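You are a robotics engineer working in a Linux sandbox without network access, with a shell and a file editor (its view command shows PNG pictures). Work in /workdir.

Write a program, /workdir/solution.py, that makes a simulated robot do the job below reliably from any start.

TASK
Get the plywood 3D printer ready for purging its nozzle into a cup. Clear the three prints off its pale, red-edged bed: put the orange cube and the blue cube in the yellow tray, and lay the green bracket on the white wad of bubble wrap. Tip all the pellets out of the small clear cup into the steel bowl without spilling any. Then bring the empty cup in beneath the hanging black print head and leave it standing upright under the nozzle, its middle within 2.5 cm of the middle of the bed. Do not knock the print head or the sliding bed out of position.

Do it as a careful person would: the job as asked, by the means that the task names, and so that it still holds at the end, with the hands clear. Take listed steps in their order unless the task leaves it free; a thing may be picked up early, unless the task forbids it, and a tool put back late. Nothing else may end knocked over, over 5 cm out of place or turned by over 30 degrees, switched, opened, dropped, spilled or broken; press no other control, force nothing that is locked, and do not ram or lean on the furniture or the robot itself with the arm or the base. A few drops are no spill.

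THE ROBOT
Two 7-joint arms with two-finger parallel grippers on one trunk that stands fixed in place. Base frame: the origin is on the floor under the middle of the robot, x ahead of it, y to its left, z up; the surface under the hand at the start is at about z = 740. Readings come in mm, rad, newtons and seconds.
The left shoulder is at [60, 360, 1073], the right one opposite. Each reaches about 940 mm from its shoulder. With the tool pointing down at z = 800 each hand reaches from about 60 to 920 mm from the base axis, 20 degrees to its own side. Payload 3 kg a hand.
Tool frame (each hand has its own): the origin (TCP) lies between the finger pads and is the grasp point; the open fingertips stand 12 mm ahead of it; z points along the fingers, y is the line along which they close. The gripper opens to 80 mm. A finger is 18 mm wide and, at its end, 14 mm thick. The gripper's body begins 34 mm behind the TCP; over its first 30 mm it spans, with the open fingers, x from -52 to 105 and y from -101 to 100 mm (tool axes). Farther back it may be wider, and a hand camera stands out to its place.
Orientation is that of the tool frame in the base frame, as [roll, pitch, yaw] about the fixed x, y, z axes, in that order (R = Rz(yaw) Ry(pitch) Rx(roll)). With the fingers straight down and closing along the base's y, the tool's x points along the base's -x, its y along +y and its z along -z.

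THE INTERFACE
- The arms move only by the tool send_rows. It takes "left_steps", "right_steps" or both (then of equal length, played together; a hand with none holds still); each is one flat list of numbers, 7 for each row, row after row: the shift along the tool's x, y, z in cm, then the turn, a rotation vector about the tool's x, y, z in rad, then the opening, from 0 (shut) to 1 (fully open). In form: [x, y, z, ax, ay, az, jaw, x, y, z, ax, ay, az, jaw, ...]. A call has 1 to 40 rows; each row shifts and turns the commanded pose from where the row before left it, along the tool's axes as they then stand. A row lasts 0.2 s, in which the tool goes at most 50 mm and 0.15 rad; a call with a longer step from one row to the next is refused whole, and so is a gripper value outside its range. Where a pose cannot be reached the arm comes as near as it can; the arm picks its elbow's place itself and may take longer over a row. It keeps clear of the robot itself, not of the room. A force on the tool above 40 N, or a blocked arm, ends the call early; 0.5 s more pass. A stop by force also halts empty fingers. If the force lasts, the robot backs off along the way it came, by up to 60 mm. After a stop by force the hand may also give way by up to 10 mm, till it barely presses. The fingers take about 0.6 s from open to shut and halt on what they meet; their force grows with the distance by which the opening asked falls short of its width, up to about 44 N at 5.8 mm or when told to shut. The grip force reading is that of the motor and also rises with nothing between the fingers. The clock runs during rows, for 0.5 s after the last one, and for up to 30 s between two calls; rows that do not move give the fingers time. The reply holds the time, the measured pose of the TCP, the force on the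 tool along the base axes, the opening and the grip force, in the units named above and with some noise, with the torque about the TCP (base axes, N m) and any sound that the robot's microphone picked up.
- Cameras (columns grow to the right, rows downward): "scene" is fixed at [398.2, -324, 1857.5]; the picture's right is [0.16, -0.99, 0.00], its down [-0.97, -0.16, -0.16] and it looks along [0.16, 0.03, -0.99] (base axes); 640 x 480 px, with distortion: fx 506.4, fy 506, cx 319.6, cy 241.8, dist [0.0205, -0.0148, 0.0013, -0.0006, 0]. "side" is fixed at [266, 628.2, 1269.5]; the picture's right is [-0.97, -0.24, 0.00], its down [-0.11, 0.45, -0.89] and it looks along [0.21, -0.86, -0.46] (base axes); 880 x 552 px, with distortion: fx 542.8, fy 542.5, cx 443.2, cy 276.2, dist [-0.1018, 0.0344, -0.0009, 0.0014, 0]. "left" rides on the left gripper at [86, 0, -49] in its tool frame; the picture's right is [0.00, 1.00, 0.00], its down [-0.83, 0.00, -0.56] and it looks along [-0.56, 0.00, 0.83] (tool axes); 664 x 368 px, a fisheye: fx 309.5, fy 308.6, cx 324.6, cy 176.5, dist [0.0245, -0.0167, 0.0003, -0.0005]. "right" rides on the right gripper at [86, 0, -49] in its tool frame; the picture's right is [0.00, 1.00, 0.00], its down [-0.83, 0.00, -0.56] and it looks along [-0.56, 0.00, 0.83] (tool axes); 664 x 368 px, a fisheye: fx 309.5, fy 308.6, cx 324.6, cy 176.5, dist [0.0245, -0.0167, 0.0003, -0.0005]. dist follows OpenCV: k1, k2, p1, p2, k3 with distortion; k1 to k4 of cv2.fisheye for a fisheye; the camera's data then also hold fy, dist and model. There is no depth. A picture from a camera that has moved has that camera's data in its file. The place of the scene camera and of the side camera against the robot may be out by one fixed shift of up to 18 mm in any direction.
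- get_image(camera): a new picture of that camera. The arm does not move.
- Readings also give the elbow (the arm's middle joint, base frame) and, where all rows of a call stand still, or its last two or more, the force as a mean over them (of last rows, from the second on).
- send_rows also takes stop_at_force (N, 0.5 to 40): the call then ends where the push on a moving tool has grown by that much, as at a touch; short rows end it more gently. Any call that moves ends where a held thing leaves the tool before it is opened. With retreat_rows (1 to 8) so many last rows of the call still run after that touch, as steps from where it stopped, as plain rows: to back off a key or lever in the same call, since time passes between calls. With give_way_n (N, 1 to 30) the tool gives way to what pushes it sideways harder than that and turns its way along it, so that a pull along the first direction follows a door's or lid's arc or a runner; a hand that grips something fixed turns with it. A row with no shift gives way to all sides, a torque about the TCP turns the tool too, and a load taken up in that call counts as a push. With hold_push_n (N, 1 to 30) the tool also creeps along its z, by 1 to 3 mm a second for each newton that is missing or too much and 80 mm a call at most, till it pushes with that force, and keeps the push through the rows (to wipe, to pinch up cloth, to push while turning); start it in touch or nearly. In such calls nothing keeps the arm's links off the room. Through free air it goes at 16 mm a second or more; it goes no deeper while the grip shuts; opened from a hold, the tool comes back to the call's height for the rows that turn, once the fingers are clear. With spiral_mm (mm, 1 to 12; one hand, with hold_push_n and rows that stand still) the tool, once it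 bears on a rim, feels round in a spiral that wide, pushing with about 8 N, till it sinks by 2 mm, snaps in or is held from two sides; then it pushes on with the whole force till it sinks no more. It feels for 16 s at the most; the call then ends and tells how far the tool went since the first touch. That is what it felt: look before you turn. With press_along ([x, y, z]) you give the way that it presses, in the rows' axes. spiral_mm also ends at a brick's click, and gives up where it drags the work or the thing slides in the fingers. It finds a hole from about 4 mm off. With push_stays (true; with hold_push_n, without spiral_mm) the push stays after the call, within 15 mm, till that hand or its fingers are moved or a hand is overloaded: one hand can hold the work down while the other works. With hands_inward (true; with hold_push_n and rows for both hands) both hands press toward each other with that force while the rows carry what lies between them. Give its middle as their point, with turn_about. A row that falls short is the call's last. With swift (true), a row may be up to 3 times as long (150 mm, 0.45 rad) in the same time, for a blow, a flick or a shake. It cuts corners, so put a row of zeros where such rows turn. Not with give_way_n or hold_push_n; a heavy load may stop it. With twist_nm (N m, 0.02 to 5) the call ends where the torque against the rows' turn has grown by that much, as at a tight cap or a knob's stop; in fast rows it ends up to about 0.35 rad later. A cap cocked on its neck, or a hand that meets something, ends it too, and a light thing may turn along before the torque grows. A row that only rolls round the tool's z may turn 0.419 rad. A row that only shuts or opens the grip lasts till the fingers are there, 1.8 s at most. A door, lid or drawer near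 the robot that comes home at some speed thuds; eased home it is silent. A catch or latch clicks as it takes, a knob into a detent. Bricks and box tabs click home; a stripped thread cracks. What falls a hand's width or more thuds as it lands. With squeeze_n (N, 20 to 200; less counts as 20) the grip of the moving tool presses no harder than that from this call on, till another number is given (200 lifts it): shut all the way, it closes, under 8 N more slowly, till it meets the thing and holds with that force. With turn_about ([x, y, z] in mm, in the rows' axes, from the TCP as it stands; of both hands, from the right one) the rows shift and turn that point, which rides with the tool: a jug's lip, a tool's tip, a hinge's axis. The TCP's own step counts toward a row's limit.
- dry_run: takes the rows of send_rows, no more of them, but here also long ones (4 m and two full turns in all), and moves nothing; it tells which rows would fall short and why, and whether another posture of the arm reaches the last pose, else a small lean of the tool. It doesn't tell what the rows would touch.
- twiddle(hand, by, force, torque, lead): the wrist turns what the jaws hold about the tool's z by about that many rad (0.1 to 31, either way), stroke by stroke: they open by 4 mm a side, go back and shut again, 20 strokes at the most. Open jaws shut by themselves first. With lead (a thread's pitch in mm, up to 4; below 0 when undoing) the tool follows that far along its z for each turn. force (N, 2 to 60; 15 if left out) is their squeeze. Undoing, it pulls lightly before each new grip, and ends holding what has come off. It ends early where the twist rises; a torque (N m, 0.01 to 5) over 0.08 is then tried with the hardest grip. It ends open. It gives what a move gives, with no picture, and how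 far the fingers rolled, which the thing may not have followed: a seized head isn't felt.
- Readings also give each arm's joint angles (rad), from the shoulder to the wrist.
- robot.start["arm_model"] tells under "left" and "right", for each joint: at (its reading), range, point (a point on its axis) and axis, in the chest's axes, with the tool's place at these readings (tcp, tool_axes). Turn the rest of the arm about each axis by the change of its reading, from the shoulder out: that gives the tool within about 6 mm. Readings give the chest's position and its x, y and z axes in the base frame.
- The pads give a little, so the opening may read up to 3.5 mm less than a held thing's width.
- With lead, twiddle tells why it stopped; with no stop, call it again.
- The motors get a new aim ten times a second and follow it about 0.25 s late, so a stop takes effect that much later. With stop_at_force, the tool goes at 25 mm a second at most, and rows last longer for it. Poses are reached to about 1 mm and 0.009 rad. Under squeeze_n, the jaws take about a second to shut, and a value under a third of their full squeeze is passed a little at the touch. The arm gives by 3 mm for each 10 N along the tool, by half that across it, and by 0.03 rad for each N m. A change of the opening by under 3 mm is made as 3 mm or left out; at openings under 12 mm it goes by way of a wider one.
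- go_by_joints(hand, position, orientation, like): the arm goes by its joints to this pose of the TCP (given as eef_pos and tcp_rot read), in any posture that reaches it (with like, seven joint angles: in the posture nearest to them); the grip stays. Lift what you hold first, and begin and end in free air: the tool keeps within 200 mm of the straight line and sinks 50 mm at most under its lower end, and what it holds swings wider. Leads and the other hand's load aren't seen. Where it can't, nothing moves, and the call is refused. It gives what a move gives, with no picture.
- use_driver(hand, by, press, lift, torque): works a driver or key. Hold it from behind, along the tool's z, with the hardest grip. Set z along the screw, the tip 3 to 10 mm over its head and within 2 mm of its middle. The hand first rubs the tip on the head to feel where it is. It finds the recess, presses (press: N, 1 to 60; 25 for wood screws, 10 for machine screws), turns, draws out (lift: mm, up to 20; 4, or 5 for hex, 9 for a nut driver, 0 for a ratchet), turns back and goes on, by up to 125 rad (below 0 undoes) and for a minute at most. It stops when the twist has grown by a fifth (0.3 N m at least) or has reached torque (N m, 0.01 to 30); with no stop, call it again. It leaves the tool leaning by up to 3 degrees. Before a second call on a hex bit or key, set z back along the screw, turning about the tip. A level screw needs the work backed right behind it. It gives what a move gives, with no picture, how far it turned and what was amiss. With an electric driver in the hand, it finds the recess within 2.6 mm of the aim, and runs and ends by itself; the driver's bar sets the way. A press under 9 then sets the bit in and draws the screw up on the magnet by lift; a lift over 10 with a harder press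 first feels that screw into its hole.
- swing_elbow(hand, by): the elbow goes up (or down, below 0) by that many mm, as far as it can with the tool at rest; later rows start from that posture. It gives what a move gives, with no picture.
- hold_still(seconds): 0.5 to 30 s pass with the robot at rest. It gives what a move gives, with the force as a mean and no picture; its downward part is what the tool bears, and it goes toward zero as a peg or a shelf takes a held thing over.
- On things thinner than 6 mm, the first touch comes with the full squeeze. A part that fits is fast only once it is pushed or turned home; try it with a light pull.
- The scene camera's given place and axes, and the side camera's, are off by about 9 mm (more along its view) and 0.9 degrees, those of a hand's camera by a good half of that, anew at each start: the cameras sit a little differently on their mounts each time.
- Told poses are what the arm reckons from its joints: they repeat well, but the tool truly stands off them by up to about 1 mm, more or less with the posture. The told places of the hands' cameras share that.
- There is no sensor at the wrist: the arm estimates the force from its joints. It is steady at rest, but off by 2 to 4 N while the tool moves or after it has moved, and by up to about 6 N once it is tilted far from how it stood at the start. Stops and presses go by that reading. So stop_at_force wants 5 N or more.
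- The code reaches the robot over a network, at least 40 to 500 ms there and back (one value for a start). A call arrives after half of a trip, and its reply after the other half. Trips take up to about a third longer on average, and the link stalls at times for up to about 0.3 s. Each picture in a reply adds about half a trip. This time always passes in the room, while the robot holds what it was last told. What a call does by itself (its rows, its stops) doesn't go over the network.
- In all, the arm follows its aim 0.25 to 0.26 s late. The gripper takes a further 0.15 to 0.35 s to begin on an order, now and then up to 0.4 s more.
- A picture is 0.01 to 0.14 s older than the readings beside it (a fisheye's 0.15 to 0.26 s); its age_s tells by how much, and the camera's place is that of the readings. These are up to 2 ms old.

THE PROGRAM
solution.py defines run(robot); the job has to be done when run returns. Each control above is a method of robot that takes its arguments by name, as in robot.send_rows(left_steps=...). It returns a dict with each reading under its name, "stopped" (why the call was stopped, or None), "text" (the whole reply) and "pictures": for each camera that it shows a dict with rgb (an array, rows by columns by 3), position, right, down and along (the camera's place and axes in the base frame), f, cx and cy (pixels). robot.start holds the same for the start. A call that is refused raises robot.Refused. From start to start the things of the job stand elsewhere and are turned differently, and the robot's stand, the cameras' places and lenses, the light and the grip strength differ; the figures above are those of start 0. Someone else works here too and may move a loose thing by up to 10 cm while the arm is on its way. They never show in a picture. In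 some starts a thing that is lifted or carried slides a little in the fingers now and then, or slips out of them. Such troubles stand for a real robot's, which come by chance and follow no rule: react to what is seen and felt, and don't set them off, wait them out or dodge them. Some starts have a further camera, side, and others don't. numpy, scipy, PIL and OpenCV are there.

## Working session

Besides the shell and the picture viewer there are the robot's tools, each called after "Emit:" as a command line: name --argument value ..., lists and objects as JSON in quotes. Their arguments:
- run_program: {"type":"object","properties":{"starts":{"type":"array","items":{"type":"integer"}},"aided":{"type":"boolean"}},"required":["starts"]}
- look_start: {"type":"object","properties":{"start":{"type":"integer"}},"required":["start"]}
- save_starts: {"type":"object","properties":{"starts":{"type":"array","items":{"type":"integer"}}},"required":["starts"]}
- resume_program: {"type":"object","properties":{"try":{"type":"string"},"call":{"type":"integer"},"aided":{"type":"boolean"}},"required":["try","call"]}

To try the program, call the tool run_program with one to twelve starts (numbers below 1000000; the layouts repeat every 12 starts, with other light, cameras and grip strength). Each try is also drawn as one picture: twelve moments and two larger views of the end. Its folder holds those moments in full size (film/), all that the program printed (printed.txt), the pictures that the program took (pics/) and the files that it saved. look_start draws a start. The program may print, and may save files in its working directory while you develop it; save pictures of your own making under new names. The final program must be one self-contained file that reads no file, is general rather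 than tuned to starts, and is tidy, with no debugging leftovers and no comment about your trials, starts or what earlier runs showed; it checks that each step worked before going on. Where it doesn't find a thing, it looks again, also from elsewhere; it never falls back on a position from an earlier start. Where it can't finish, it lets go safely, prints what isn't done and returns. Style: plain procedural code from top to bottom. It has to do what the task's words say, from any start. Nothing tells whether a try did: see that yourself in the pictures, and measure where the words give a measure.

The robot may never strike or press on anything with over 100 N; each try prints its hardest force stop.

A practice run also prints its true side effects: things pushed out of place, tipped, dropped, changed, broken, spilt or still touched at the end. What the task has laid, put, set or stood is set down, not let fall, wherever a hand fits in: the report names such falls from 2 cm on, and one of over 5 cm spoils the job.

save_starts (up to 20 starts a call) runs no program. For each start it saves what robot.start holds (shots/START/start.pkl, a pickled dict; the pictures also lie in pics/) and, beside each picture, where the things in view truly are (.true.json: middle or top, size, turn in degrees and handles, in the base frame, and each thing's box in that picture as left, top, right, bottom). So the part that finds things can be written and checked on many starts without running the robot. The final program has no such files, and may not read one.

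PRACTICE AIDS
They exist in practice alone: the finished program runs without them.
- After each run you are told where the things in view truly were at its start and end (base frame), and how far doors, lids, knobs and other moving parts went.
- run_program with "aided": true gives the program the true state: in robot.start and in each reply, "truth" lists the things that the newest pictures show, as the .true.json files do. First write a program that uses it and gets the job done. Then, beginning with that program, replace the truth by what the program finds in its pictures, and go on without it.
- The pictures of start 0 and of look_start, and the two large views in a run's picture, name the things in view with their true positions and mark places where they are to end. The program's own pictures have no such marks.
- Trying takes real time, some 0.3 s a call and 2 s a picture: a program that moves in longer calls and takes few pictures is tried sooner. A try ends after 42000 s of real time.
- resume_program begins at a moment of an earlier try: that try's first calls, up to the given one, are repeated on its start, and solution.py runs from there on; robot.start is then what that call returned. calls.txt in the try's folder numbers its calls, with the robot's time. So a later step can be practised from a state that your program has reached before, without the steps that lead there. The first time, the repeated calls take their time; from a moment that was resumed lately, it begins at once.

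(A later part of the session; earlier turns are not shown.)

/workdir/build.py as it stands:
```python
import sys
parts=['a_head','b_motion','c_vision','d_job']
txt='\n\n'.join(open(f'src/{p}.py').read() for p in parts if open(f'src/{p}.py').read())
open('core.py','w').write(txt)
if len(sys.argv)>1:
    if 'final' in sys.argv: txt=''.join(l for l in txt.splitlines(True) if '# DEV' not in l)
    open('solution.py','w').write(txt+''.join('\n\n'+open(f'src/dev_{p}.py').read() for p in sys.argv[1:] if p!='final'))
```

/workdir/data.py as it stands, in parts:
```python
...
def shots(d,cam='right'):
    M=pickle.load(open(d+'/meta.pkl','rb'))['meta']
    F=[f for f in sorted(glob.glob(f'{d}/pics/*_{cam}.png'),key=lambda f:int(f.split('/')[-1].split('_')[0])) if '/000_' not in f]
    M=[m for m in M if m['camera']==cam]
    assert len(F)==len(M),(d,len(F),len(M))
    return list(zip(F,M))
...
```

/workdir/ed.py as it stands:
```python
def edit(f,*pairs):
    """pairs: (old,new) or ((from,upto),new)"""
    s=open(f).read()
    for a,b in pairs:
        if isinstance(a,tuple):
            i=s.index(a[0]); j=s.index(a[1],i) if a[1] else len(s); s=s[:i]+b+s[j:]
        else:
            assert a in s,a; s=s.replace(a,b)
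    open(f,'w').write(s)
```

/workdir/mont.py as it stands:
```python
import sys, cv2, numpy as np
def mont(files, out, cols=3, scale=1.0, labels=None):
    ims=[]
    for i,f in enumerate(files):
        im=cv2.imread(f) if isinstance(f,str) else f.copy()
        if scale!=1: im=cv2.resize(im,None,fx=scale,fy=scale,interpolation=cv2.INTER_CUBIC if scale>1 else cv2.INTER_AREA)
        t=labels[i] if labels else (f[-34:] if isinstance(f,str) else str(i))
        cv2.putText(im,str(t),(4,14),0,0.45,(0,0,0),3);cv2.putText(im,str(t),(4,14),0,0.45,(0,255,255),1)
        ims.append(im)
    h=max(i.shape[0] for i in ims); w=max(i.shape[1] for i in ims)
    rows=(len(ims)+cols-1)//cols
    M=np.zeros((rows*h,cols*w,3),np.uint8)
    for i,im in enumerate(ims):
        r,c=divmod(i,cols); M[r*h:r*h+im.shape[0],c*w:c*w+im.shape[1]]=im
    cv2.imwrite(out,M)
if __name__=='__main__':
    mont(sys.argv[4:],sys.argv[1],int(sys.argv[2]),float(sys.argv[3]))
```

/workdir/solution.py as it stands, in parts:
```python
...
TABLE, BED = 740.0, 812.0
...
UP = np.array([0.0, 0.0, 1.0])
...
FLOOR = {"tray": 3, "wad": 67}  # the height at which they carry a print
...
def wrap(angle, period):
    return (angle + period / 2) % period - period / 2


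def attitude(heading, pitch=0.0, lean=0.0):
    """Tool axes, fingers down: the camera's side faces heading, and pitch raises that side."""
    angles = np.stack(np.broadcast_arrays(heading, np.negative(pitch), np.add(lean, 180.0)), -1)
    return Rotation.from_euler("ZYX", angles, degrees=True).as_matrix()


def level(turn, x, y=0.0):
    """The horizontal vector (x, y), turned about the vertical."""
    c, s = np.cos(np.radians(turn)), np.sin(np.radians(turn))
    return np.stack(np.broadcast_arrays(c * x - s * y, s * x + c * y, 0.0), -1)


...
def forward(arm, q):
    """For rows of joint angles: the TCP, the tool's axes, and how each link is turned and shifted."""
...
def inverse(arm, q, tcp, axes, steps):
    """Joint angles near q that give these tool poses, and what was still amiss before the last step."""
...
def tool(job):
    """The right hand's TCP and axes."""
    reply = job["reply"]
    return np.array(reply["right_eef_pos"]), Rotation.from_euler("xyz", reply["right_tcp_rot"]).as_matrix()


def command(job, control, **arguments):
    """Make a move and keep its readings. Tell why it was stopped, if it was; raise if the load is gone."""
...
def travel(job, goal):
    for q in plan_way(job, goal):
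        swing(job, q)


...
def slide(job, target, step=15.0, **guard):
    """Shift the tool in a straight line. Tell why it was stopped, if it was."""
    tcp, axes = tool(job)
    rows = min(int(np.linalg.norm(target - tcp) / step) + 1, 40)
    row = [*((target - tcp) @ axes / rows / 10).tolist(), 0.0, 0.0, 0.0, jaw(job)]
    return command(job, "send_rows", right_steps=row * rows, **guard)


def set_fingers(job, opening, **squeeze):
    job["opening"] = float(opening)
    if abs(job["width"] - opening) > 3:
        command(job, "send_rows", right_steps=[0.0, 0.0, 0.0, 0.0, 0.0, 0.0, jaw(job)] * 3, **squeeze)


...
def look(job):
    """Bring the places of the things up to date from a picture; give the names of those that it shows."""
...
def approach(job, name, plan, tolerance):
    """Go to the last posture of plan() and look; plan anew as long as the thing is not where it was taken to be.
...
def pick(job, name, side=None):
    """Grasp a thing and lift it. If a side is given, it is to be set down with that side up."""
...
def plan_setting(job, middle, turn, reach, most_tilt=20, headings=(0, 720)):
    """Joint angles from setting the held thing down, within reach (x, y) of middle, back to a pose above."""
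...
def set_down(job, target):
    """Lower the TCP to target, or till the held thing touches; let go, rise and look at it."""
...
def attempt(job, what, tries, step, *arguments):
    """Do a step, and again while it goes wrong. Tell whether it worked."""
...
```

View /workdir/runs/025_start130/film.png

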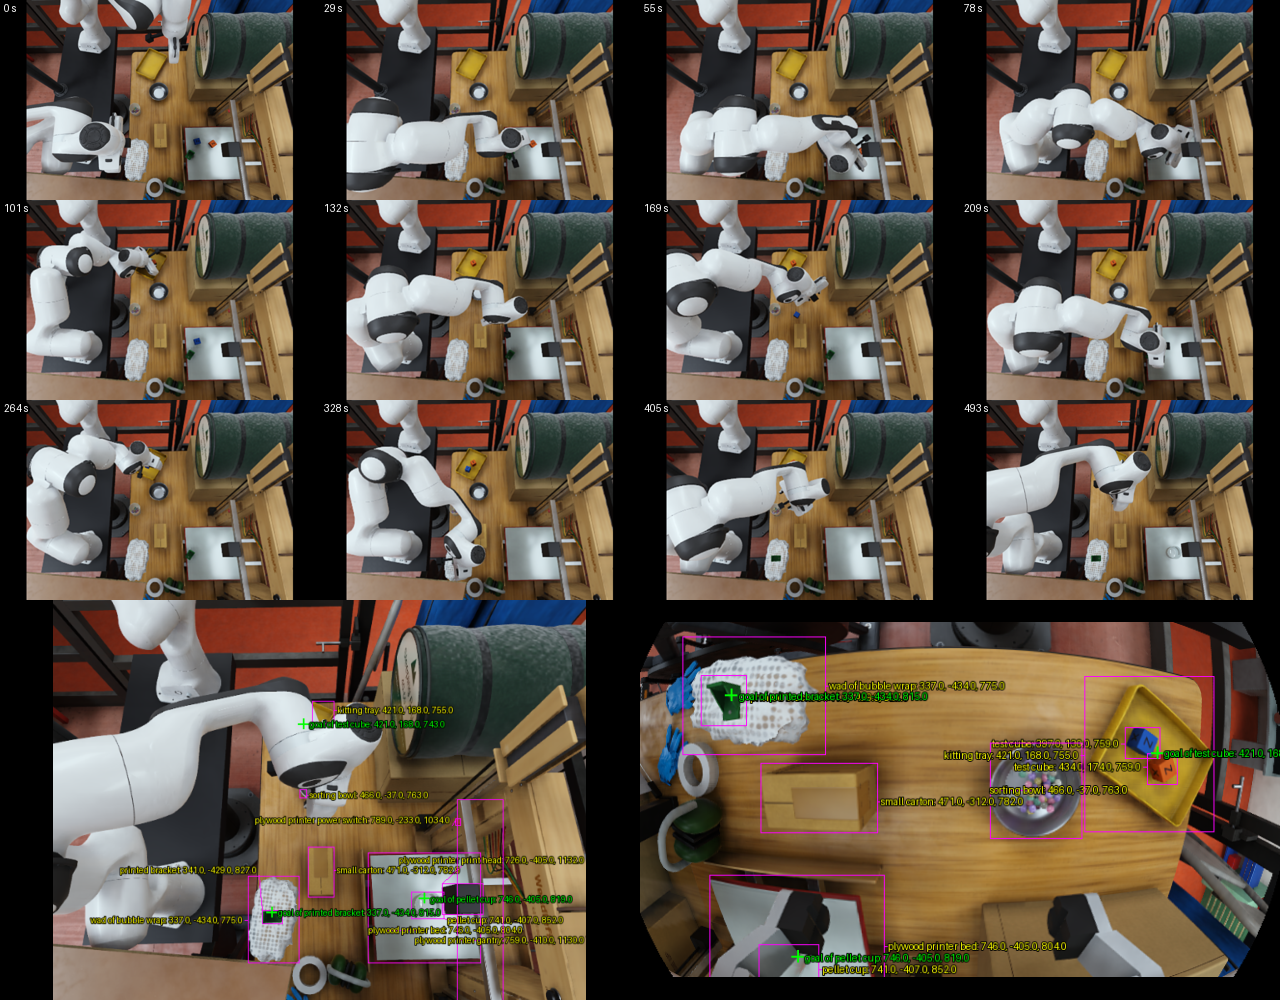

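```bash
cd /workdir && python3 mont.py tmp/m.png 2 1 runs/025_start128/pics/250_right.png runs/025_start128/pics/256_right.png runs/025_start120/pics/227_right.png runs/025_start120/pics/234_right.png; python3 w2.py 'runs/01[0-4]_*' | cut -d'|' -f1,2,3 | sed 's/wad \[[^]]*\]//; s/_start//' | cut -c1-130
```

```text
01111  -98.0 | rel [-13.   4. 828.] low 807 yaw -161 tilt 1 [0. 1.] | end [-13.   3. 827.] yaw -161 6 [805.0, 850.0] [2.3, 0.9, 3.
0113  -98.0 | rel [ -5.   7. 827.] low 806 yaw -166 tilt 2 [-0.  2.] | end [ -5.   3. 827.] yaw -170 6 [805.0, 849.0] [0.1, 0.8, 3
0115  -98.0 | rel [ -0.  -8. 827.] low 806 yaw 15 tilt 2 [ 0. -2.] | end [  0. -10. 826.] yaw 15 6 [804.0, 848.0] [0.7, 0.4, 0.3] 
0117  -98.0 | rel [ -4.  -9. 829.] low 809 yaw 9 tilt 2 [-0.  1.] | end [ -4. -14. 826.] yaw 10 6 [803.0, 848.0] [-1.2, 0.1, -1.0]
01224  -98.0 | rel [  6.  -4. 829.] low 808 yaw 49 tilt 2 [ 1. -1.] | end [  6.  -6. 826.] yaw 47 6 [803.0, 848.0] [0.1, 0.3, -0.6
01225  -88.0 | rel [ -3. -10. 828.] low 807 yaw -39 tilt 3 [-2. -2.] | end [ -2. -11. 826.] yaw -36 6 [803.0, 848.0] [3.3, -1.7, 1
01226  -98.0 | rel [ -5.  -6. 881.] low 860 yaw -53 tilt 0 [ 0. -0.] | end [ -4.  -7. 826.] yaw -52 6 [804.0, 848.0] [-2.1, -1.9, 
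01227  -98.0 | rel [ -6.   7. 828.] low 808 yaw -152 tilt 0 [-0.  0.] | end [ -5.   7. 828.] yaw -151 6 [805.0, 850.0] [-1.0, -0.6
01228  -98.0 | rel [  2.  -2. 880.] low 860 yaw 101 tilt 0 [-0.  0.] | end [  1.  -3. 826.] yaw 102 6 [805.0, 848.0] [-1.0, -0.5, 
01229  -98.0 | rel [ -4.   8. 829.] low 808 yaw -164 tilt 2 [-0.  1.] | end [ -3.   6. 827.] yaw -162 6 [805.0, 849.0] [0.1, 1.4, 
01230  -98.0 | rel [ -6.   7. 829.] low 808 yaw -166 tilt 1 [-0.  1.] | end [ -7.   0. 827.] yaw -173 6 [805.0, 849.0] [-1.3, 3.6,
01231  -98.0 | rel [ -6.   4. 828.] low 808 yaw -160 tilt 1 [-1.  1.] | end [ -5.   3. 827.] yaw -159 6 [805.0, 849.0] [-1.5, -2.5
01232  -98.0 | rel [ -2.  -7. 828.] low 807 yaw 15 tilt 1 [ 0. -1.] | end [ -1.  -9. 826.] yaw 15 6 [804.0, 848.0] [0.9, -0.6, -2.
01233  -98.0 | rel [-12.   7. 829.] low 808 yaw -172 tilt 1 [-0.  1.] | end [-17.  -4. 827.] yaw -176 6 [805.0, 849.0] [-0.8, -0.2
01234  -98.0 | rel [  1.  -6. 830.] low 809 yaw 14 tilt 2 [ 0. -2.] | end [  1.  -9. 826.] yaw 14 6 [804.0, 848.0] [-1.4, 0.9, 0.0
01235  -98.0 | rel [-16.  -2. 830.] low 809 yaw -63 tilt 3 [-2. -1.] | end [-16.  -6. 827.] yaw -61 6 [805.0, 848.0] [1.1, -1.6, 8
01327  -98.0 | rel [ -2.  -7. 828.] low 808 yaw 14 tilt 1 [ 0. -1.] | end [ -1.  -9. 826.] yaw 14 6 [804.0, 848.0] [-2.0, -1.2, 6.
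01436  -98.0 | rel [  2.  -2. 824.] low 802 yaw 61 tilt 5 [ 1. -1.] | end [  2.  -4. 826.] yaw 60 6 [804.0, 849.0] [-0.8, 1.0, 0.6
01437  -88.0 | rel [ -1.  -7. 829.] low 808 yaw -38 tilt 3 [-2. -2.] | end [ -0. -10. 826.] yaw -34 6 [803.0, 848.0] [-1.4, -2.1, 
01438  -98.0 | rel [ -5.  -8. 881.] low 861 yaw -48 tilt 0 [-0. -0.] | end [ -5.  -8. 826.] yaw -48 6 [804.0, 848.0] [-1.0, 1.0, -
01439  -98.0 | rel [ -6.   8. 828.] low 807 yaw -161 tilt 1 [-0.  0.] | end [ -5.   7. 828.] yaw -160 6 [805.0, 850.0] [0.8, 0.3, 
01440  -98.0 | rel [-11.  -2. 830.] low 810 yaw 13 tilt 0 [-0. -0.] | end [ -9.  -4. 827.] yaw 12 6 [804.0, 849.0] [-0.4, 1.2, 0.1
01441  -98.0 | rel [ -3.   6. 829.] low 808 yaw -155 tilt 1 [-1.  1.] | end [ -2.   7. 827.] yaw -154 6 [805.0, 850.0] [1.6, 1.8, 
01442  -98.0 | rel [ -6.   8. 829.] low 808 yaw -160 tilt 2 [-0.  1.] | end [ -6.   7. 828.] yaw -159 6 [805.0, 850.0] [-1.6, 1.8,
01443  -98.0 | rel [ -0.   6. 828.] low 807 yaw -179 tilt 3 [-0. -3.] | end [ -2.   5. 827.] yaw 179 6 [805.0, 850.0] [-3.1, 1.0, 
01444  -98.0 | rel [  0.  -6. 828.] low 808 yaw 11 tilt 0 [0. 0.] | end [  1.  -9. 826.] yaw 11 6 [804.0, 848.0] [1.9, -0.4, 3.5] 
01445  -98.0 | rel [ -8.   6. 828.] low 808 yaw -166 tilt 1 [-0.  1.] | end [ -8.   1. 827.] yaw -171 6 [805.0, 849.0] [-0.9, 1.7,
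01446  -98.0 | rel [ -4.   8. 828.] low 808 yaw -161 tilt 2 [-1.  2.] | end [ -3.   8. 827.] yaw -159 6 [805.0, 850.0] [-3.1, 1.4,
01447  -98.0 | rel [ -8.  -3. 882.] low 862 yaw -61 tilt 1 [-0.  0.] | end [ -8.  -4. 827.] yaw -59 6 [805.0, 848.0] [-2.0, 1.4, -
```

View /workdir/tmp/m.png

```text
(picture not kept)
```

```bash
cd /workdir && cat > src/dev_wad.py <<'E'
# practice: set the bracket on the wad again and again, at chosen angles to it
ANGLES = [4, 30, 0, -25, 8, 45, 4, 25, 2, -20, 6, 35, 4, -30, 10, 22, -3, -45, 5, 28]
def make_room(job):
    set_fingers(job, 80); slide(job, tool(job)[0] + (20, 60, 40))
    job['bed'] = dict(at=np.r_[BEDXY, BED], turn=0.)
    travel(job, inverse(job['arm'], np.array([[0.3, -0.5, 0, 2.3, 0, 1.3, 0.3]]), np.array([420, -260, 1120]), attitude(180), 12)[0][0])
BEDXY = 695, -505
def note(*a): DEV['calls'].append(' '.join(str(x) for x in a))
def wad_frame():
    w, b = DEV['truth']['wad'], DEV['truth']['bracket']
    return level(-w['yaw'], *(np.array(b['centre']) - w['centre'])[:2])[:2].round(), wrap(b['yaw'] - w['yaw'], 360), b['tilt']
def once(job, angle):
    if job['held'] is None: pick(job, 'bracket')
    def plan():
        under, axes = job['things']['wad'], tool(job)[1]
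        f, y = axes @ job['facing'], axes[:, 1]
        h = np.degrees(np.arctan2(y[1], y[0])) + 90 + under['turn'] + angle - np.degrees(np.arctan2(f[1], f[0]))
        h = 180 + wrap(h - 180, 180)
        return plan_setting(job, under['at'] + UP * FLOOR['wad'], under['turn'], (12, 2), 4, (h, h))
    q, shift = approach(job, 'wad', plan, 8); a = wad_frame()
    set_down(job, forward(job['arm'], q)[0][0] + shift); b = wad_frame()
    command(job, 'hold_still', seconds=5); look(job)
    print(angle, 'pitch %.0f' % np.degrees(np.arcsin(job['upward'][0])), *a, '->', *b, '->', *wad_frame())
def do_steps(job):
    for angle in ANGLES: attempt(job, 'x', 1, once, angle)
def undone(job): return []
E
python3 build.py log wad
```

```text
(no output)
```

Emit:
resume_program --try "025_start128" --call 255 --aided true

```text
start 128: the program ran to its end; ended at 1283 s after 360 calls; force stops 0; side effects: pellet cup was dropped, not set down; picture: runs/026_start128/film.png
truly, at the start (base frame, mm): test cube middle [768.0, -495.0, 827.0], turned -7.0 degrees; kitting tray floor top [399.0, 99.0, 743.0], turned 20.0 degrees; test cube middle [710.0, -537.0, 827.0], turned -168.0 degrees; printed bracket middle [587.0, -515.0, 832.0], turned 14.0 degrees; wad of bubble wrap middle [287.0, -534.0, 775.0], turned -98.0 degrees; pellet cup middle [348.0, -263.0, 780.0], turned 93.0 degrees; sorting bowl middle [389.0, -96.0, 763.0], turned 113.0 degrees; plywood printer bed middle [695.0, -505.0, 804.0], slid to 60.0 (shut -60.0, open 60.0); packed sleeping bag middle [834.0, -50.0, 1103.0], turned -90.0 degrees; small carton middle [421.0, -412.0, 782.0], turned -90.0 degrees; plywood printer print head middle [676.0, -505.0, 1132.0], slid to 0.0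 (shut -120.0, open 120.0); camping carton middle [795.0, -30.0, 849.0], turned -90.0 degrees; plywood printer gantry middle [709.0, -510.0, 1130.0], slid to 240.0 (shut 0.0, open 250.0); ear muffs middle [485.0, -673.0, 809.0], turned -20.0 degrees; tape roll middle [386.0, -678.0, 752.0], turned -90.0 degrees; plywood printer power switch middle [739.0, -333.0, 1034.0], turned to -0.0 degrees (shut 0.0, open 50.0)
truly, at the end (base frame, mm): test cube middle [401.0, 106.0, 759.0], turned 22.0 degrees; kitting tray floor top [399.0, 99.0, 743.0], turned 20.0 degrees; test cube middle [357.0, 83.0, 759.0], turned -158.0 degrees; printed bracket middle [265.0, -572.0, 827.0], turned 122.0 degrees; wad of bubble wrap middle [269.0, -577.0, 775.0], turned -83.0 degrees; pellet cup middle [334.0, -221.0, 780.0], turned -63.0 degrees; sorting bowl middle [389.0, -96.0, 763.0], turned 113.0 degrees; plywood printer bed middle [695.0, -505.0, 804.0], slid to 59.9 (shut -60.0, open 60.0); small carton middle [421.0, -412.0, 782.0], turned -90.0 degrees; plywood printer power switch middle [739.0, -333.0, 1034.0], turned to -0.0 degrees (shut 0.0, open 50.0); plywood printer print head middle [676.0, -505.0, 1132.0], slid to 0.0 (shut -120.0, open 120.0); plywood printer gantry middle [709.0, -510.0, 1130.0], slid to 240.0 (shut 0.0, open 250.0)
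truly, parts that move: plywood printer bed slides from -60 (shut) to 60 (open) mm: 60 at the start, 59.9 to 60 on the way, 59.9 at the end; plywood printer print head slides from -120 (shut) to 120 (open) mm: 0 at the start, 0 to 0 on the way, 0 at the end; plywood printer gantry slides from 0 (shut) to 250 (open) mm: 240 at the start, 240 to 240 on the way, 240 at the end; plywood printer power switch turns from 0 (shut) to 50 (open) degrees: -0 at the start, -0 to -0 on the way, -0 at the end; enclosure left door turns from 0 (shut) to 120 (open) degrees: 41 at the start, 41 to 41 on the way, 41 at the end; bike desk clamp knob turns from 0 (shut) to 180 (open) degrees: 180 at the start, 180 to 180 on the way, 180 at the end; bike desk slides from 0 (shut) to 100 (open) mm: -0 at the start, -0 to -0 on the way, -0 at the end; bike resistance knob turns from 0 (shut) to 270 (open) degrees: 0 at the start, 0 to 0 on the way, 0 at the end
4 pitch 49 [ -4. -10.] 7.0 5 -> [-3. -9.] 8.0 6 -> [-3. -9.] 8.0 6
30 pitch 37 [ 4. -4.] 34.0 5 -> [ 3. -6.] 34.0 6 -> [ 3. -6.] 34.0 6
0 pitch 44 [-13.  -6.] -4.0 6 -> [-15.  -8.] -2.0 6 -> [-15.  -8.] -2.0 6
x: the bracket slipped out of the fingers.
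      #135 saw wad [-430.  -74.  740.] 96  fit 0.91/1.00 err [-2. -0.  0.] -0
      #135 saw bracket [-402.  133.  740.] -153  fit 0.73/1.00 err [-1.  2.  0.] -0
8 pitch 38 [-15.   8.] -171.0 4 -> [-14.   7.] -171.0 6 -> [-14.   7.] -171.0 6
45 pitch 47 [-2.  4.] -136.0 5 -> [ 3. -8.] -135.0 6 -> [ 3. -8.] -135.0 6
x: the arm has no room there.
25 pitch 45 [-14.   7.] -163.0 7 -> [-19.  -4.] -169.0 6 -> [-19.  -4.] -169.0 6
x: the bracket slipped out of the fingers.
x: the arm has no room there.
6 pitch 44 [-16.   7.] -176.0 4 -> [-14.   8.] -176.0 6 -> [-14.   8.] -176.0 6
35 pitch 46 [-2.  2.] -146.0 5 -> [-6. -0.] -148.0 6 -> [-6. -0.] -148.0 6
x: the arm has no room there.
x: the arm has no room there.
10 pitch 46 [-17.   7.] -175.0 4 -> [-13.   6.] -175.0 6 -> [-13.   6.] -175.0 6
22 pitch 45 [-7.  6.] -152.0 7 -> [-8.  2.] -153.0 6 -> [-8.  2.] -153.0 6
x: the arm has no room there.
x: the arm has no room there.
5 pitch 46 [-15.   7.] -178.0 2 -> [-13.   7.] -178.0 6 -> [-13.   7.] -178.0 6
28 pitch 48 [-3.  4.] -147.0 6 -> [-5. -3.] -155.0 6 -> [-5. -3.] -155.0 6
Done.
cpu 198
```

```bash
cd /workdir && grep -n "MOVED\|leant\|heard\|stopped" runs/026_start128/log.txt | grep -v "as much as was asked" | cut -c1-260 | head -20; sed -n 1,14p runs/026_start128/log.txt | cut -c1-140
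```

```text
7:MOVED cup [367.0, -147.0, 836.0] -22.0 -> [334.0, -221.0, 780.0] -63.0 0 tcp [ 420. -260. 1120.]
171:753.9 #131 go_b [319.6, -413.0, 888.0] w0.0 F[-0.9, 0.0, 1.1] q[-0.21, -0.11, 0.05, 2.72, -0.07, 1.15, -0.21] dev elbow 1 wrist 0 stopped (right hand): the held thing left the tool; the commanded pose is now the measured one
172:#131 go_by_joints stopped (right hand): the held thing left the tool; the commanded pose is now the measured one [319.6, -413.0, 888.0] [-0.9, 0.0, 1.1] 0.0 {}
178:MOVED wad [286.0, -533.0, 775.0] -98.0 -> [268.0, -578.0, 775.0] -84.0 0 tcp [ 341. -425.  919.]
274:948.1 #217 send [267.5, -553.9, 874.4] w0.0 F[-1.5, -1.2, 0.5] q[-0.1, -0.02, -0.36, 2.72, -0.59, 1.14, -0.38]  stopped in row 8 (right hand): the held thing left the tool; the commanded pose is now the measured one
275:#217 send_rows stopped in row 8 (right hand): the held thing left the tool; the commanded pose is now the measured one [267.5, -553.9, 874.4] [-1.5, -1.2, 0.5] 0.0 {}
--- Making room
485.0 #1 send [375.2, -124.3, 841.0] w79.6 F[-0.9, -0.6, 0.5] q[1.16, 0.38, -0.39, 2.27, -0.16, 1.21, -0.33]  
486.7 #2 send [395.2, -64.5, 881.0] w79.6 F[-0.5, -0.8, 0.4] q[1.16, 0.42, -0.35, 2.05, -0.13, 1.38, -0.33]  
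488.6 #3 go_b [431.8, -150.2, 1010.5] w79.6 F[-1.3, -0.6, 0.4] q[0.82, -0.08, -0.28, 2.27, -0.07, 1.31, -0.02] dev elbow 6 wrist 2 
490.5 #4 go_b [419.5, -260.3, 1119.8] w79.6 F[-1.9, -0.3, -0.2] q[0.28, -0.58, -0.01, 2.5, -0.0, 1.22, 0.27] dev elbow 2 wrist 1 
--- Finding the bed
MOVED cup [367.0, -147.0, 836.0] -22.0 -> [334.0, -221.0, 780.0] -63.0 0 tcp [ 420. -260. 1120.]
      #8 saw tray [-296.  604.  740.] 20  fit 0.85/0.85 err [-4. -3.  0.] 0
      #8 saw bowl [-307.  409.  740.] 98  fit 0.93/0.83 err [-4. -3.  0.] 0
      #8 saw orange cube [-294.  612.  743.] 112  fit 0.87/1.00 err [-4. -2. -1.] 0
      #8 saw blue cube [-338.  591.  743.] 24  fit 0.87/1.00 err [-4.  1. -1.] 2
    look_at [34.2 49.7 -3.2  0.9 -1.8 36.4]
496.9 #9 go_b [486.1, -288.5, 1038.3] w79.6 F[-0.6, -0.3, 0.4] q[0.05, -0.34, 0.03, 2.55, 0.36, 0.9, 0.43] dev elbow 1 wrist 2 
498.3 #10 go_b [520.3, -385.3, 948.0] w79.6 F[-2.1, -0.7, -1.6] q[-0.17, -0.1, 0.06, 2.59, 0.71, 0.57, 0.58] dev elbow 1 wrist 1 
```

```bash
cd /workdir && sed -n 163,171p runs/026_start128/log.txt | cut -c1-120; grep get_image runs/025_start128/calls.txt | sed -n 26,28p; grep get_image runs/025_start124/calls.txt | sed -n 14,19p; python3 - <<'E'
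from ed import edit
edit('src/dev_wad.py',
("ANGLES = [4, 30, 0, -25, 8, 45, 4, 25, 2, -20, 6, 35, 4, -30, 10, 22, -3, -45, 5, 28]","ANGLES = [(a, o) for o in (8, 10, 14, 18, 22) for a in (6, 12, 18, 10, 14)]"),
("def once(job, angle):\n    if job['held'] is None: pick(job, 'bracket')","def once(job, angle, back):\n    if job['held'] is None:\n        pick(job, 'bracket')\n        if job['things']['bracket']['at'][2] > 790: job['upward'] = (UP * .9945 + level(DEV['truth']['wad']['yaw'], 0, -.1045)) @ tool(job)[1]"),
("under['at'] + UP * FLOOR['wad'],","under['at'] + (back, 0, FLOOR['wad']),"),("(h, h))","(h - 4, h + 4))"),
("    command(job, 'hold_still', seconds=5); look(job)\n",""),(", '->', *wad_frame())",")"),("print(angle,","print(back,"),("once, angle)","once, *angle)"))
E
python3 build.py log wad
```

```text
737.4 #125 go_b [295.8, -518.1, 879.7] w54.0 F[-0.9, 0.7, 0.4] q[-0.39, -0.11, -0.09, 2.74, -0.25, 1.04, -0.18] dev elbo
      #127 saw wad [-408.  -28.  740.] 83  fit 0.80/0.84 err [2. 1. 0.] 1
      #127 saw cup [-363.  284.  740.] -152  fit 0.67/0.39 err [-2. -0.  0.] -0
      #127 saw bracket [-416.  -10.  806.] -101 [30. 40. 44.] fit 0.89/1.00 err [-1.  2.  2.] -1
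746.4 #128 send [294.0, -517.5, 829.3] w54.0 F[-0.6, -0.4, 1.0] q[-0.39, 0.05, -0.1, 2.74, -0.27, 0.88, -0.14]  
748.3 #129 send [294.1, -517.5, 829.4] w30.0 F[-0.8, -0.4, 1.2] q[-0.39, 0.05, -0.1, 2.74, -0.27, 0.88, -0.14]  
750.5 #130 send [296.2, -518.3, 879.8] w30.0 F[-2.1, -0.7, 0.1] q[-0.39, -0.11, -0.09, 2.74, -0.25, 1.04, -0.18]  
    plan_setting [152.9  -2.1  12.   -0.2]
753.9 #131 go_b [319.6, -413.0, 888.0] w0.0 F[-0.9, 0.0, 1.1] q[-0.21, -0.11, 0.05, 2.72, -0.07, 1.15, -0.21] dev elbow 
210 402.6 s get_image
216 415.5 s get_image
220 424.4 s get_image
101 166.9 s get_image
107 176.7 s get_image
114 187.6 s get_image
118 196.5 s get_image
124 207.2 s get_image
134 224.2 s get_image
```

Emit:
resume_program --try "025_start128" --call 216 --aided true

```text
start 128: the program ran to its end; ended at 944 s after 252 calls; force stops 0; side effects: none; picture: runs/027_start128/film.png
truly, at the start (base frame, mm): test cube middle [768.0, -495.0, 827.0], turned -7.0 degrees; kitting tray floor top [399.0, 99.0, 743.0], turned 20.0 degrees; test cube middle [710.0, -537.0, 827.0], turned -168.0 degrees; printed bracket middle [587.0, -515.0, 832.0], turned 14.0 degrees; wad of bubble wrap middle [287.0, -534.0, 775.0], turned -98.0 degrees; pellet cup middle [348.0, -263.0, 780.0], turned 93.0 degrees; sorting bowl middle [389.0, -96.0, 763.0], turned 113.0 degrees; plywood printer bed middle [695.0, -505.0, 804.0], slid to 60.0 (shut -60.0, open 60.0); packed sleeping bag middle [834.0, -50.0, 1103.0], turned -90.0 degrees; small carton middle [421.0, -412.0, 782.0], turned -90.0 degrees; plywood printer print head middle [676.0, -505.0, 1132.0], slid to 0.0 (shut -120.0, open 120.0); camping carton middle [795.0, -30.0, 849.0], turned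 -90.0 degrees; plywood printer gantry middle [709.0, -510.0, 1130.0], slid to 240.0 (shut 0.0, open 250.0); ear muffs middle [485.0, -673.0, 809.0], turned -20.0 degrees; tape roll middle [386.0, -678.0, 752.0], turned -90.0 degrees; plywood printer power switch middle [739.0, -333.0, 1034.0], turned to -0.0 degrees (shut 0.0, open 50.0)
truly, at the end (base frame, mm): test cube middle [401.0, 106.0, 759.0], turned 22.0 degrees; kitting tray floor top [399.0, 99.0, 743.0], turned 20.0 degrees; test cube middle [357.0, 83.0, 759.0], turned -158.0 degrees; printed bracket middle [423.0, -188.0, 760.0], turned -123.0 degrees; wad of bubble wrap middle [274.0, -545.0, 775.0], turned -93.0 degrees; pellet cup middle [346.0, -265.0, 780.0], turned 92.0 degrees; sorting bowl middle [389.0, -96.0, 763.0], turned 113.0 degrees; plywood printer bed middle [695.0, -505.0, 804.0], slid to 59.9 (shut -60.0, open 60.0); small carton middle [421.0, -411.0, 782.0], turned -90.0 degrees; plywood printer power switch middle [739.0, -333.0, 1034.0], turned to -0.0 degrees (shut 0.0, open 50.0); plywood printer print head middle [676.0, -505.0, 1132.0], slid to 0.0 (shut -120.0, open 120.0); plywood printer gantry middle [709.0, -510.0, 1130.0], slid to 240.0 (shut 0.0, open 250.0)
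truly, parts that move: plywood printer bed slides from -60 (shut) to 60 (open) mm: 60 at the start, 59.9 to 60 on the way, 59.9 at the end; plywood printer print head slides from -120 (shut) to 120 (open) mm: 0 at the start, 0 to 0 on the way, 0 at the end; plywood printer gantry slides from 0 (shut) to 250 (open) mm: 240 at the start, 240 to 240 on the way, 240 at the end; plywood printer power switch turns from 0 (shut) to 50 (open) degrees: -0 at the start, -0 to -0 on the way, -0 at the end; enclosure left door turns from 0 (shut) to 120 (open) degrees: 41 at the start, 41 to 41 on the way, 41 at the end; bike desk clamp knob turns from 0 (shut) to 180 (open) degrees: 180 at the start, 180 to 180 on the way, 180 at the end; bike desk slides from 0 (shut) to 100 (open) mm: -0 at the start, -0 to -0 on the way, -0 at the end; bike resistance knob turns from 0 (shut) to 270 (open) degrees: 0 at the start, 0 to 0 on the way, 0 at the end
8 pitch 54 [1. 0.] 10.0 1 -> [2. 0.] 12.0 6
8 pitch 44 [1. 3.] 13.0 2 -> [ 1. -1.] 13.0 6
8 pitch 40 [2. 4.] 20.0 3 -> [-0.  0.] 21.0 6
8 pitch 42 [3. 3.] 11.0 2 -> [1. 0.] 10.0 6
8 pitch 56 [-1.  3.] 9.0 2 -> [-2. -2.] 6.0 6
10 pitch 45 [0. 5.] 10.0 1 -> [-3.  1.] 10.0 6
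x: the bracket slipped out of the fingers.
      #178 saw wad [-411.  -27.  740.] 82  fit 0.51/0.89 err [ 9. 14.  0.] -5
      #178 saw bracket [-346.  142.  740.] 2  fit 0.87/1.00 err [-1.  2.  0.] -179
x: a move was refused (it found no way there; nothing moved).
      #210 saw wad [-411.  -26.  740.] 84  fit 0.56/0.35 err [ 8. 15.  0.] -3
      #216 saw wad [-412.  -30.  740.] 80  fit 0.53/0.51 err [ 9. 11.  0.] -7
      #225 saw wad [-412.  -27.  740.] 79  fit 0.45/1.00 err [ 9. 13.  0.] -8
      #225 saw bracket [-264.    7.  740.] 75  fit 0.70/1.00 err [0. 2. 0.] -0
10 pitch -26 [-16.  12.] -154.0 90 -> [-54. 154.] 168.0 0
      #231 saw wad [-413.  -28.  740.] 86  fit 0.62/0.70 err [ 9. 13.  0.] -1
x: the arm has no room there.
x: the arm has no room there.
x: the arm has no room there.
x: the arm has no room there.
x: the arm has no room there.
x: the arm has no room there.
x: the arm has no room there.
x: the arm has no room there.
x: the arm has no room there.
x: the arm has no room there.
x: the arm has no room there.
x: the arm has no room there.
x: the arm has no room there.
x: the arm has no room there.
x: the arm has no room there.
x: the arm has no room there.
      #251 saw wad [-411.  -29.  740.] 83  fit 0.64/1.00 err [11. 11.  0.] -4
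Done.
cpu 144
```

```bash
cd /workdir; grep -n "MOVED\|leant\|heard\|left the tool" runs/027_start128/log.txt | cut -c1-170 | head; grep "#1\(6[6-9]\|7[0-6]\) [sg]\|#22[2-9] [sg]" runs/027_start128/log.txt | sed 's/q\[[^]]*\]//' | cut -c1-110;  python3 - <<'E'
import data as D,os
S=D.shots('runs/027_start128'); os.system('python3 mont.py tmp/m.png 2 1 '+' '.join(f for f,m in S if m['n'] in (178,216,225,231)))
E
```

```text
234:765.6 #174 go_b [324.8, -459.4, 900.2] w0.0 F[-1.7, -0.7, 1.5] q[0.35, -0.27, -0.65, 2.77, -0.36, 1.08, -0.13] dev elbow 76 wrist 81 stopped (right hand): the held th
235:#174 go_by_joints stopped (right hand): the held thing left the tool; the commanded pose is now the measured one [324.8, -459.4, 900.2] [-1.7, -0.7, 1.5] 0.0 {}
241:MOVED wad [287.0, -533.0, 775.0] -98.0 -> [276.0, -545.0, 775.0] -93.0 0 tcp [ 358. -425.  981.]
749.0 #166 go_b [433.6, -380.1, 892.8] w54.0 F[-0.7, 0.2, 1.2]  dev elbow 4 wrist 2 
750.6 #167 go_b [307.2, -528.8, 880.5] w54.0 F[-1.8, -0.4, 0.1]  dev elbow 5 wrist 2 
      #169 saw wad [-409.  -28.  740.] 82  fit 0.81/0.83 err [-0.  1.  0.] 0
      #169 saw cup [-351.  240.  740.] -56  fit 0.68/0.61 err [-1.  1.  0.] 0
      #169 saw bracket [-409.  -25.  807.] -89 [30. 40. 44.] fit 0.92/1.00 err [-1.  1.  3.] -1
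758.9 #170 send [301.7, -529.1, 829.6] w54.0 F[-1.1, 0.6, 1.2]   
760.9 #171 send [301.6, -529.2, 829.5] w30.0 F[-1.0, 0.5, 1.1]   
763.0 #172 send [307.0, -528.4, 880.6] w30.0 F[-1.2, 0.7, -0.1]   
764.8 #173 go_b [324.9, -459.2, 900.3] w30.2 F[-1.6, -0.9, 1.4]  dev elbow 3 wrist 2 
765.6 #174 go_b [324.8, -459.4, 900.2] w0.0 F[-1.7, -0.7, 1.5]  dev elbow 76 wrist 81 stopped (right hand): th
#174 go_by_joints stopped (right hand): the held thing left the tool; the commanded pose is now the measured o
767.8 #175 send [324.8, -459.4, 900.2] w80.0 F[-1.7, -0.7, 1.4]   
770.1 #176 go_b [357.5, -424.7, 981.2] w80.0 F[-0.4, -0.1, 0.1]  dev elbow 1 wrist 1 
862.1 #222 go_b [430.4, -421.1, 948.0] w80.0 F[-2.0, 0.4, 0.2]  dev elbow 0 wrist 1 
863.5 #223 go_b [348.8, -516.6, 944.3] w80.0 F[-1.7, -0.5, 0.4]  dev elbow 1 wrist 1 
      #225 saw wad [-412.  -27.  740.] 79  fit 0.45/1.00 err [ 9. 13.  0.] -8
      #225 saw bowl [-308.  408.  740.] -165  fit 0.84/0.54 err [-1.  0.  0.] 0
      #225 saw cup [-352.  242.  740.] -58  fit 0.81/1.00 err [-2.  2.  0.] -0
      #225 saw bracket [-264.    7.  740.] 75  fit 0.70/1.00 err [0. 2. 0.] -0
870.0 #226 send [349.0, -516.5, 944.2] w54.0 F[-2.0, -0.6, 0.2]   
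874.2 #227 go_b [455.8, -455.4, 941.2] w54.0 F[-1.1, -1.5, 0.2]  dev elbow 1 wrist 1 
875.6 #228 go_b [553.3, -409.6, 950.9] w54.0 F[-2.4, -1.0, 1.4]  dev elbow 16 wrist 2 
878.1 #229 go_b [411.4, -508.9, 832.4] w54.0 F[-1.6, 0.9, 0.1]  dev elbow 1 wrist 1 Traceback (most recent call last):
  File "<stdin>", line 2, in <module>
  File "/workdir/data.py", line 9, in shots
    assert len(F)==len(M),(d,len(F),len(M))
           ^^^^^^^^^^^^^^
AssertionError: ('runs/027_start128', 39, 38)
```

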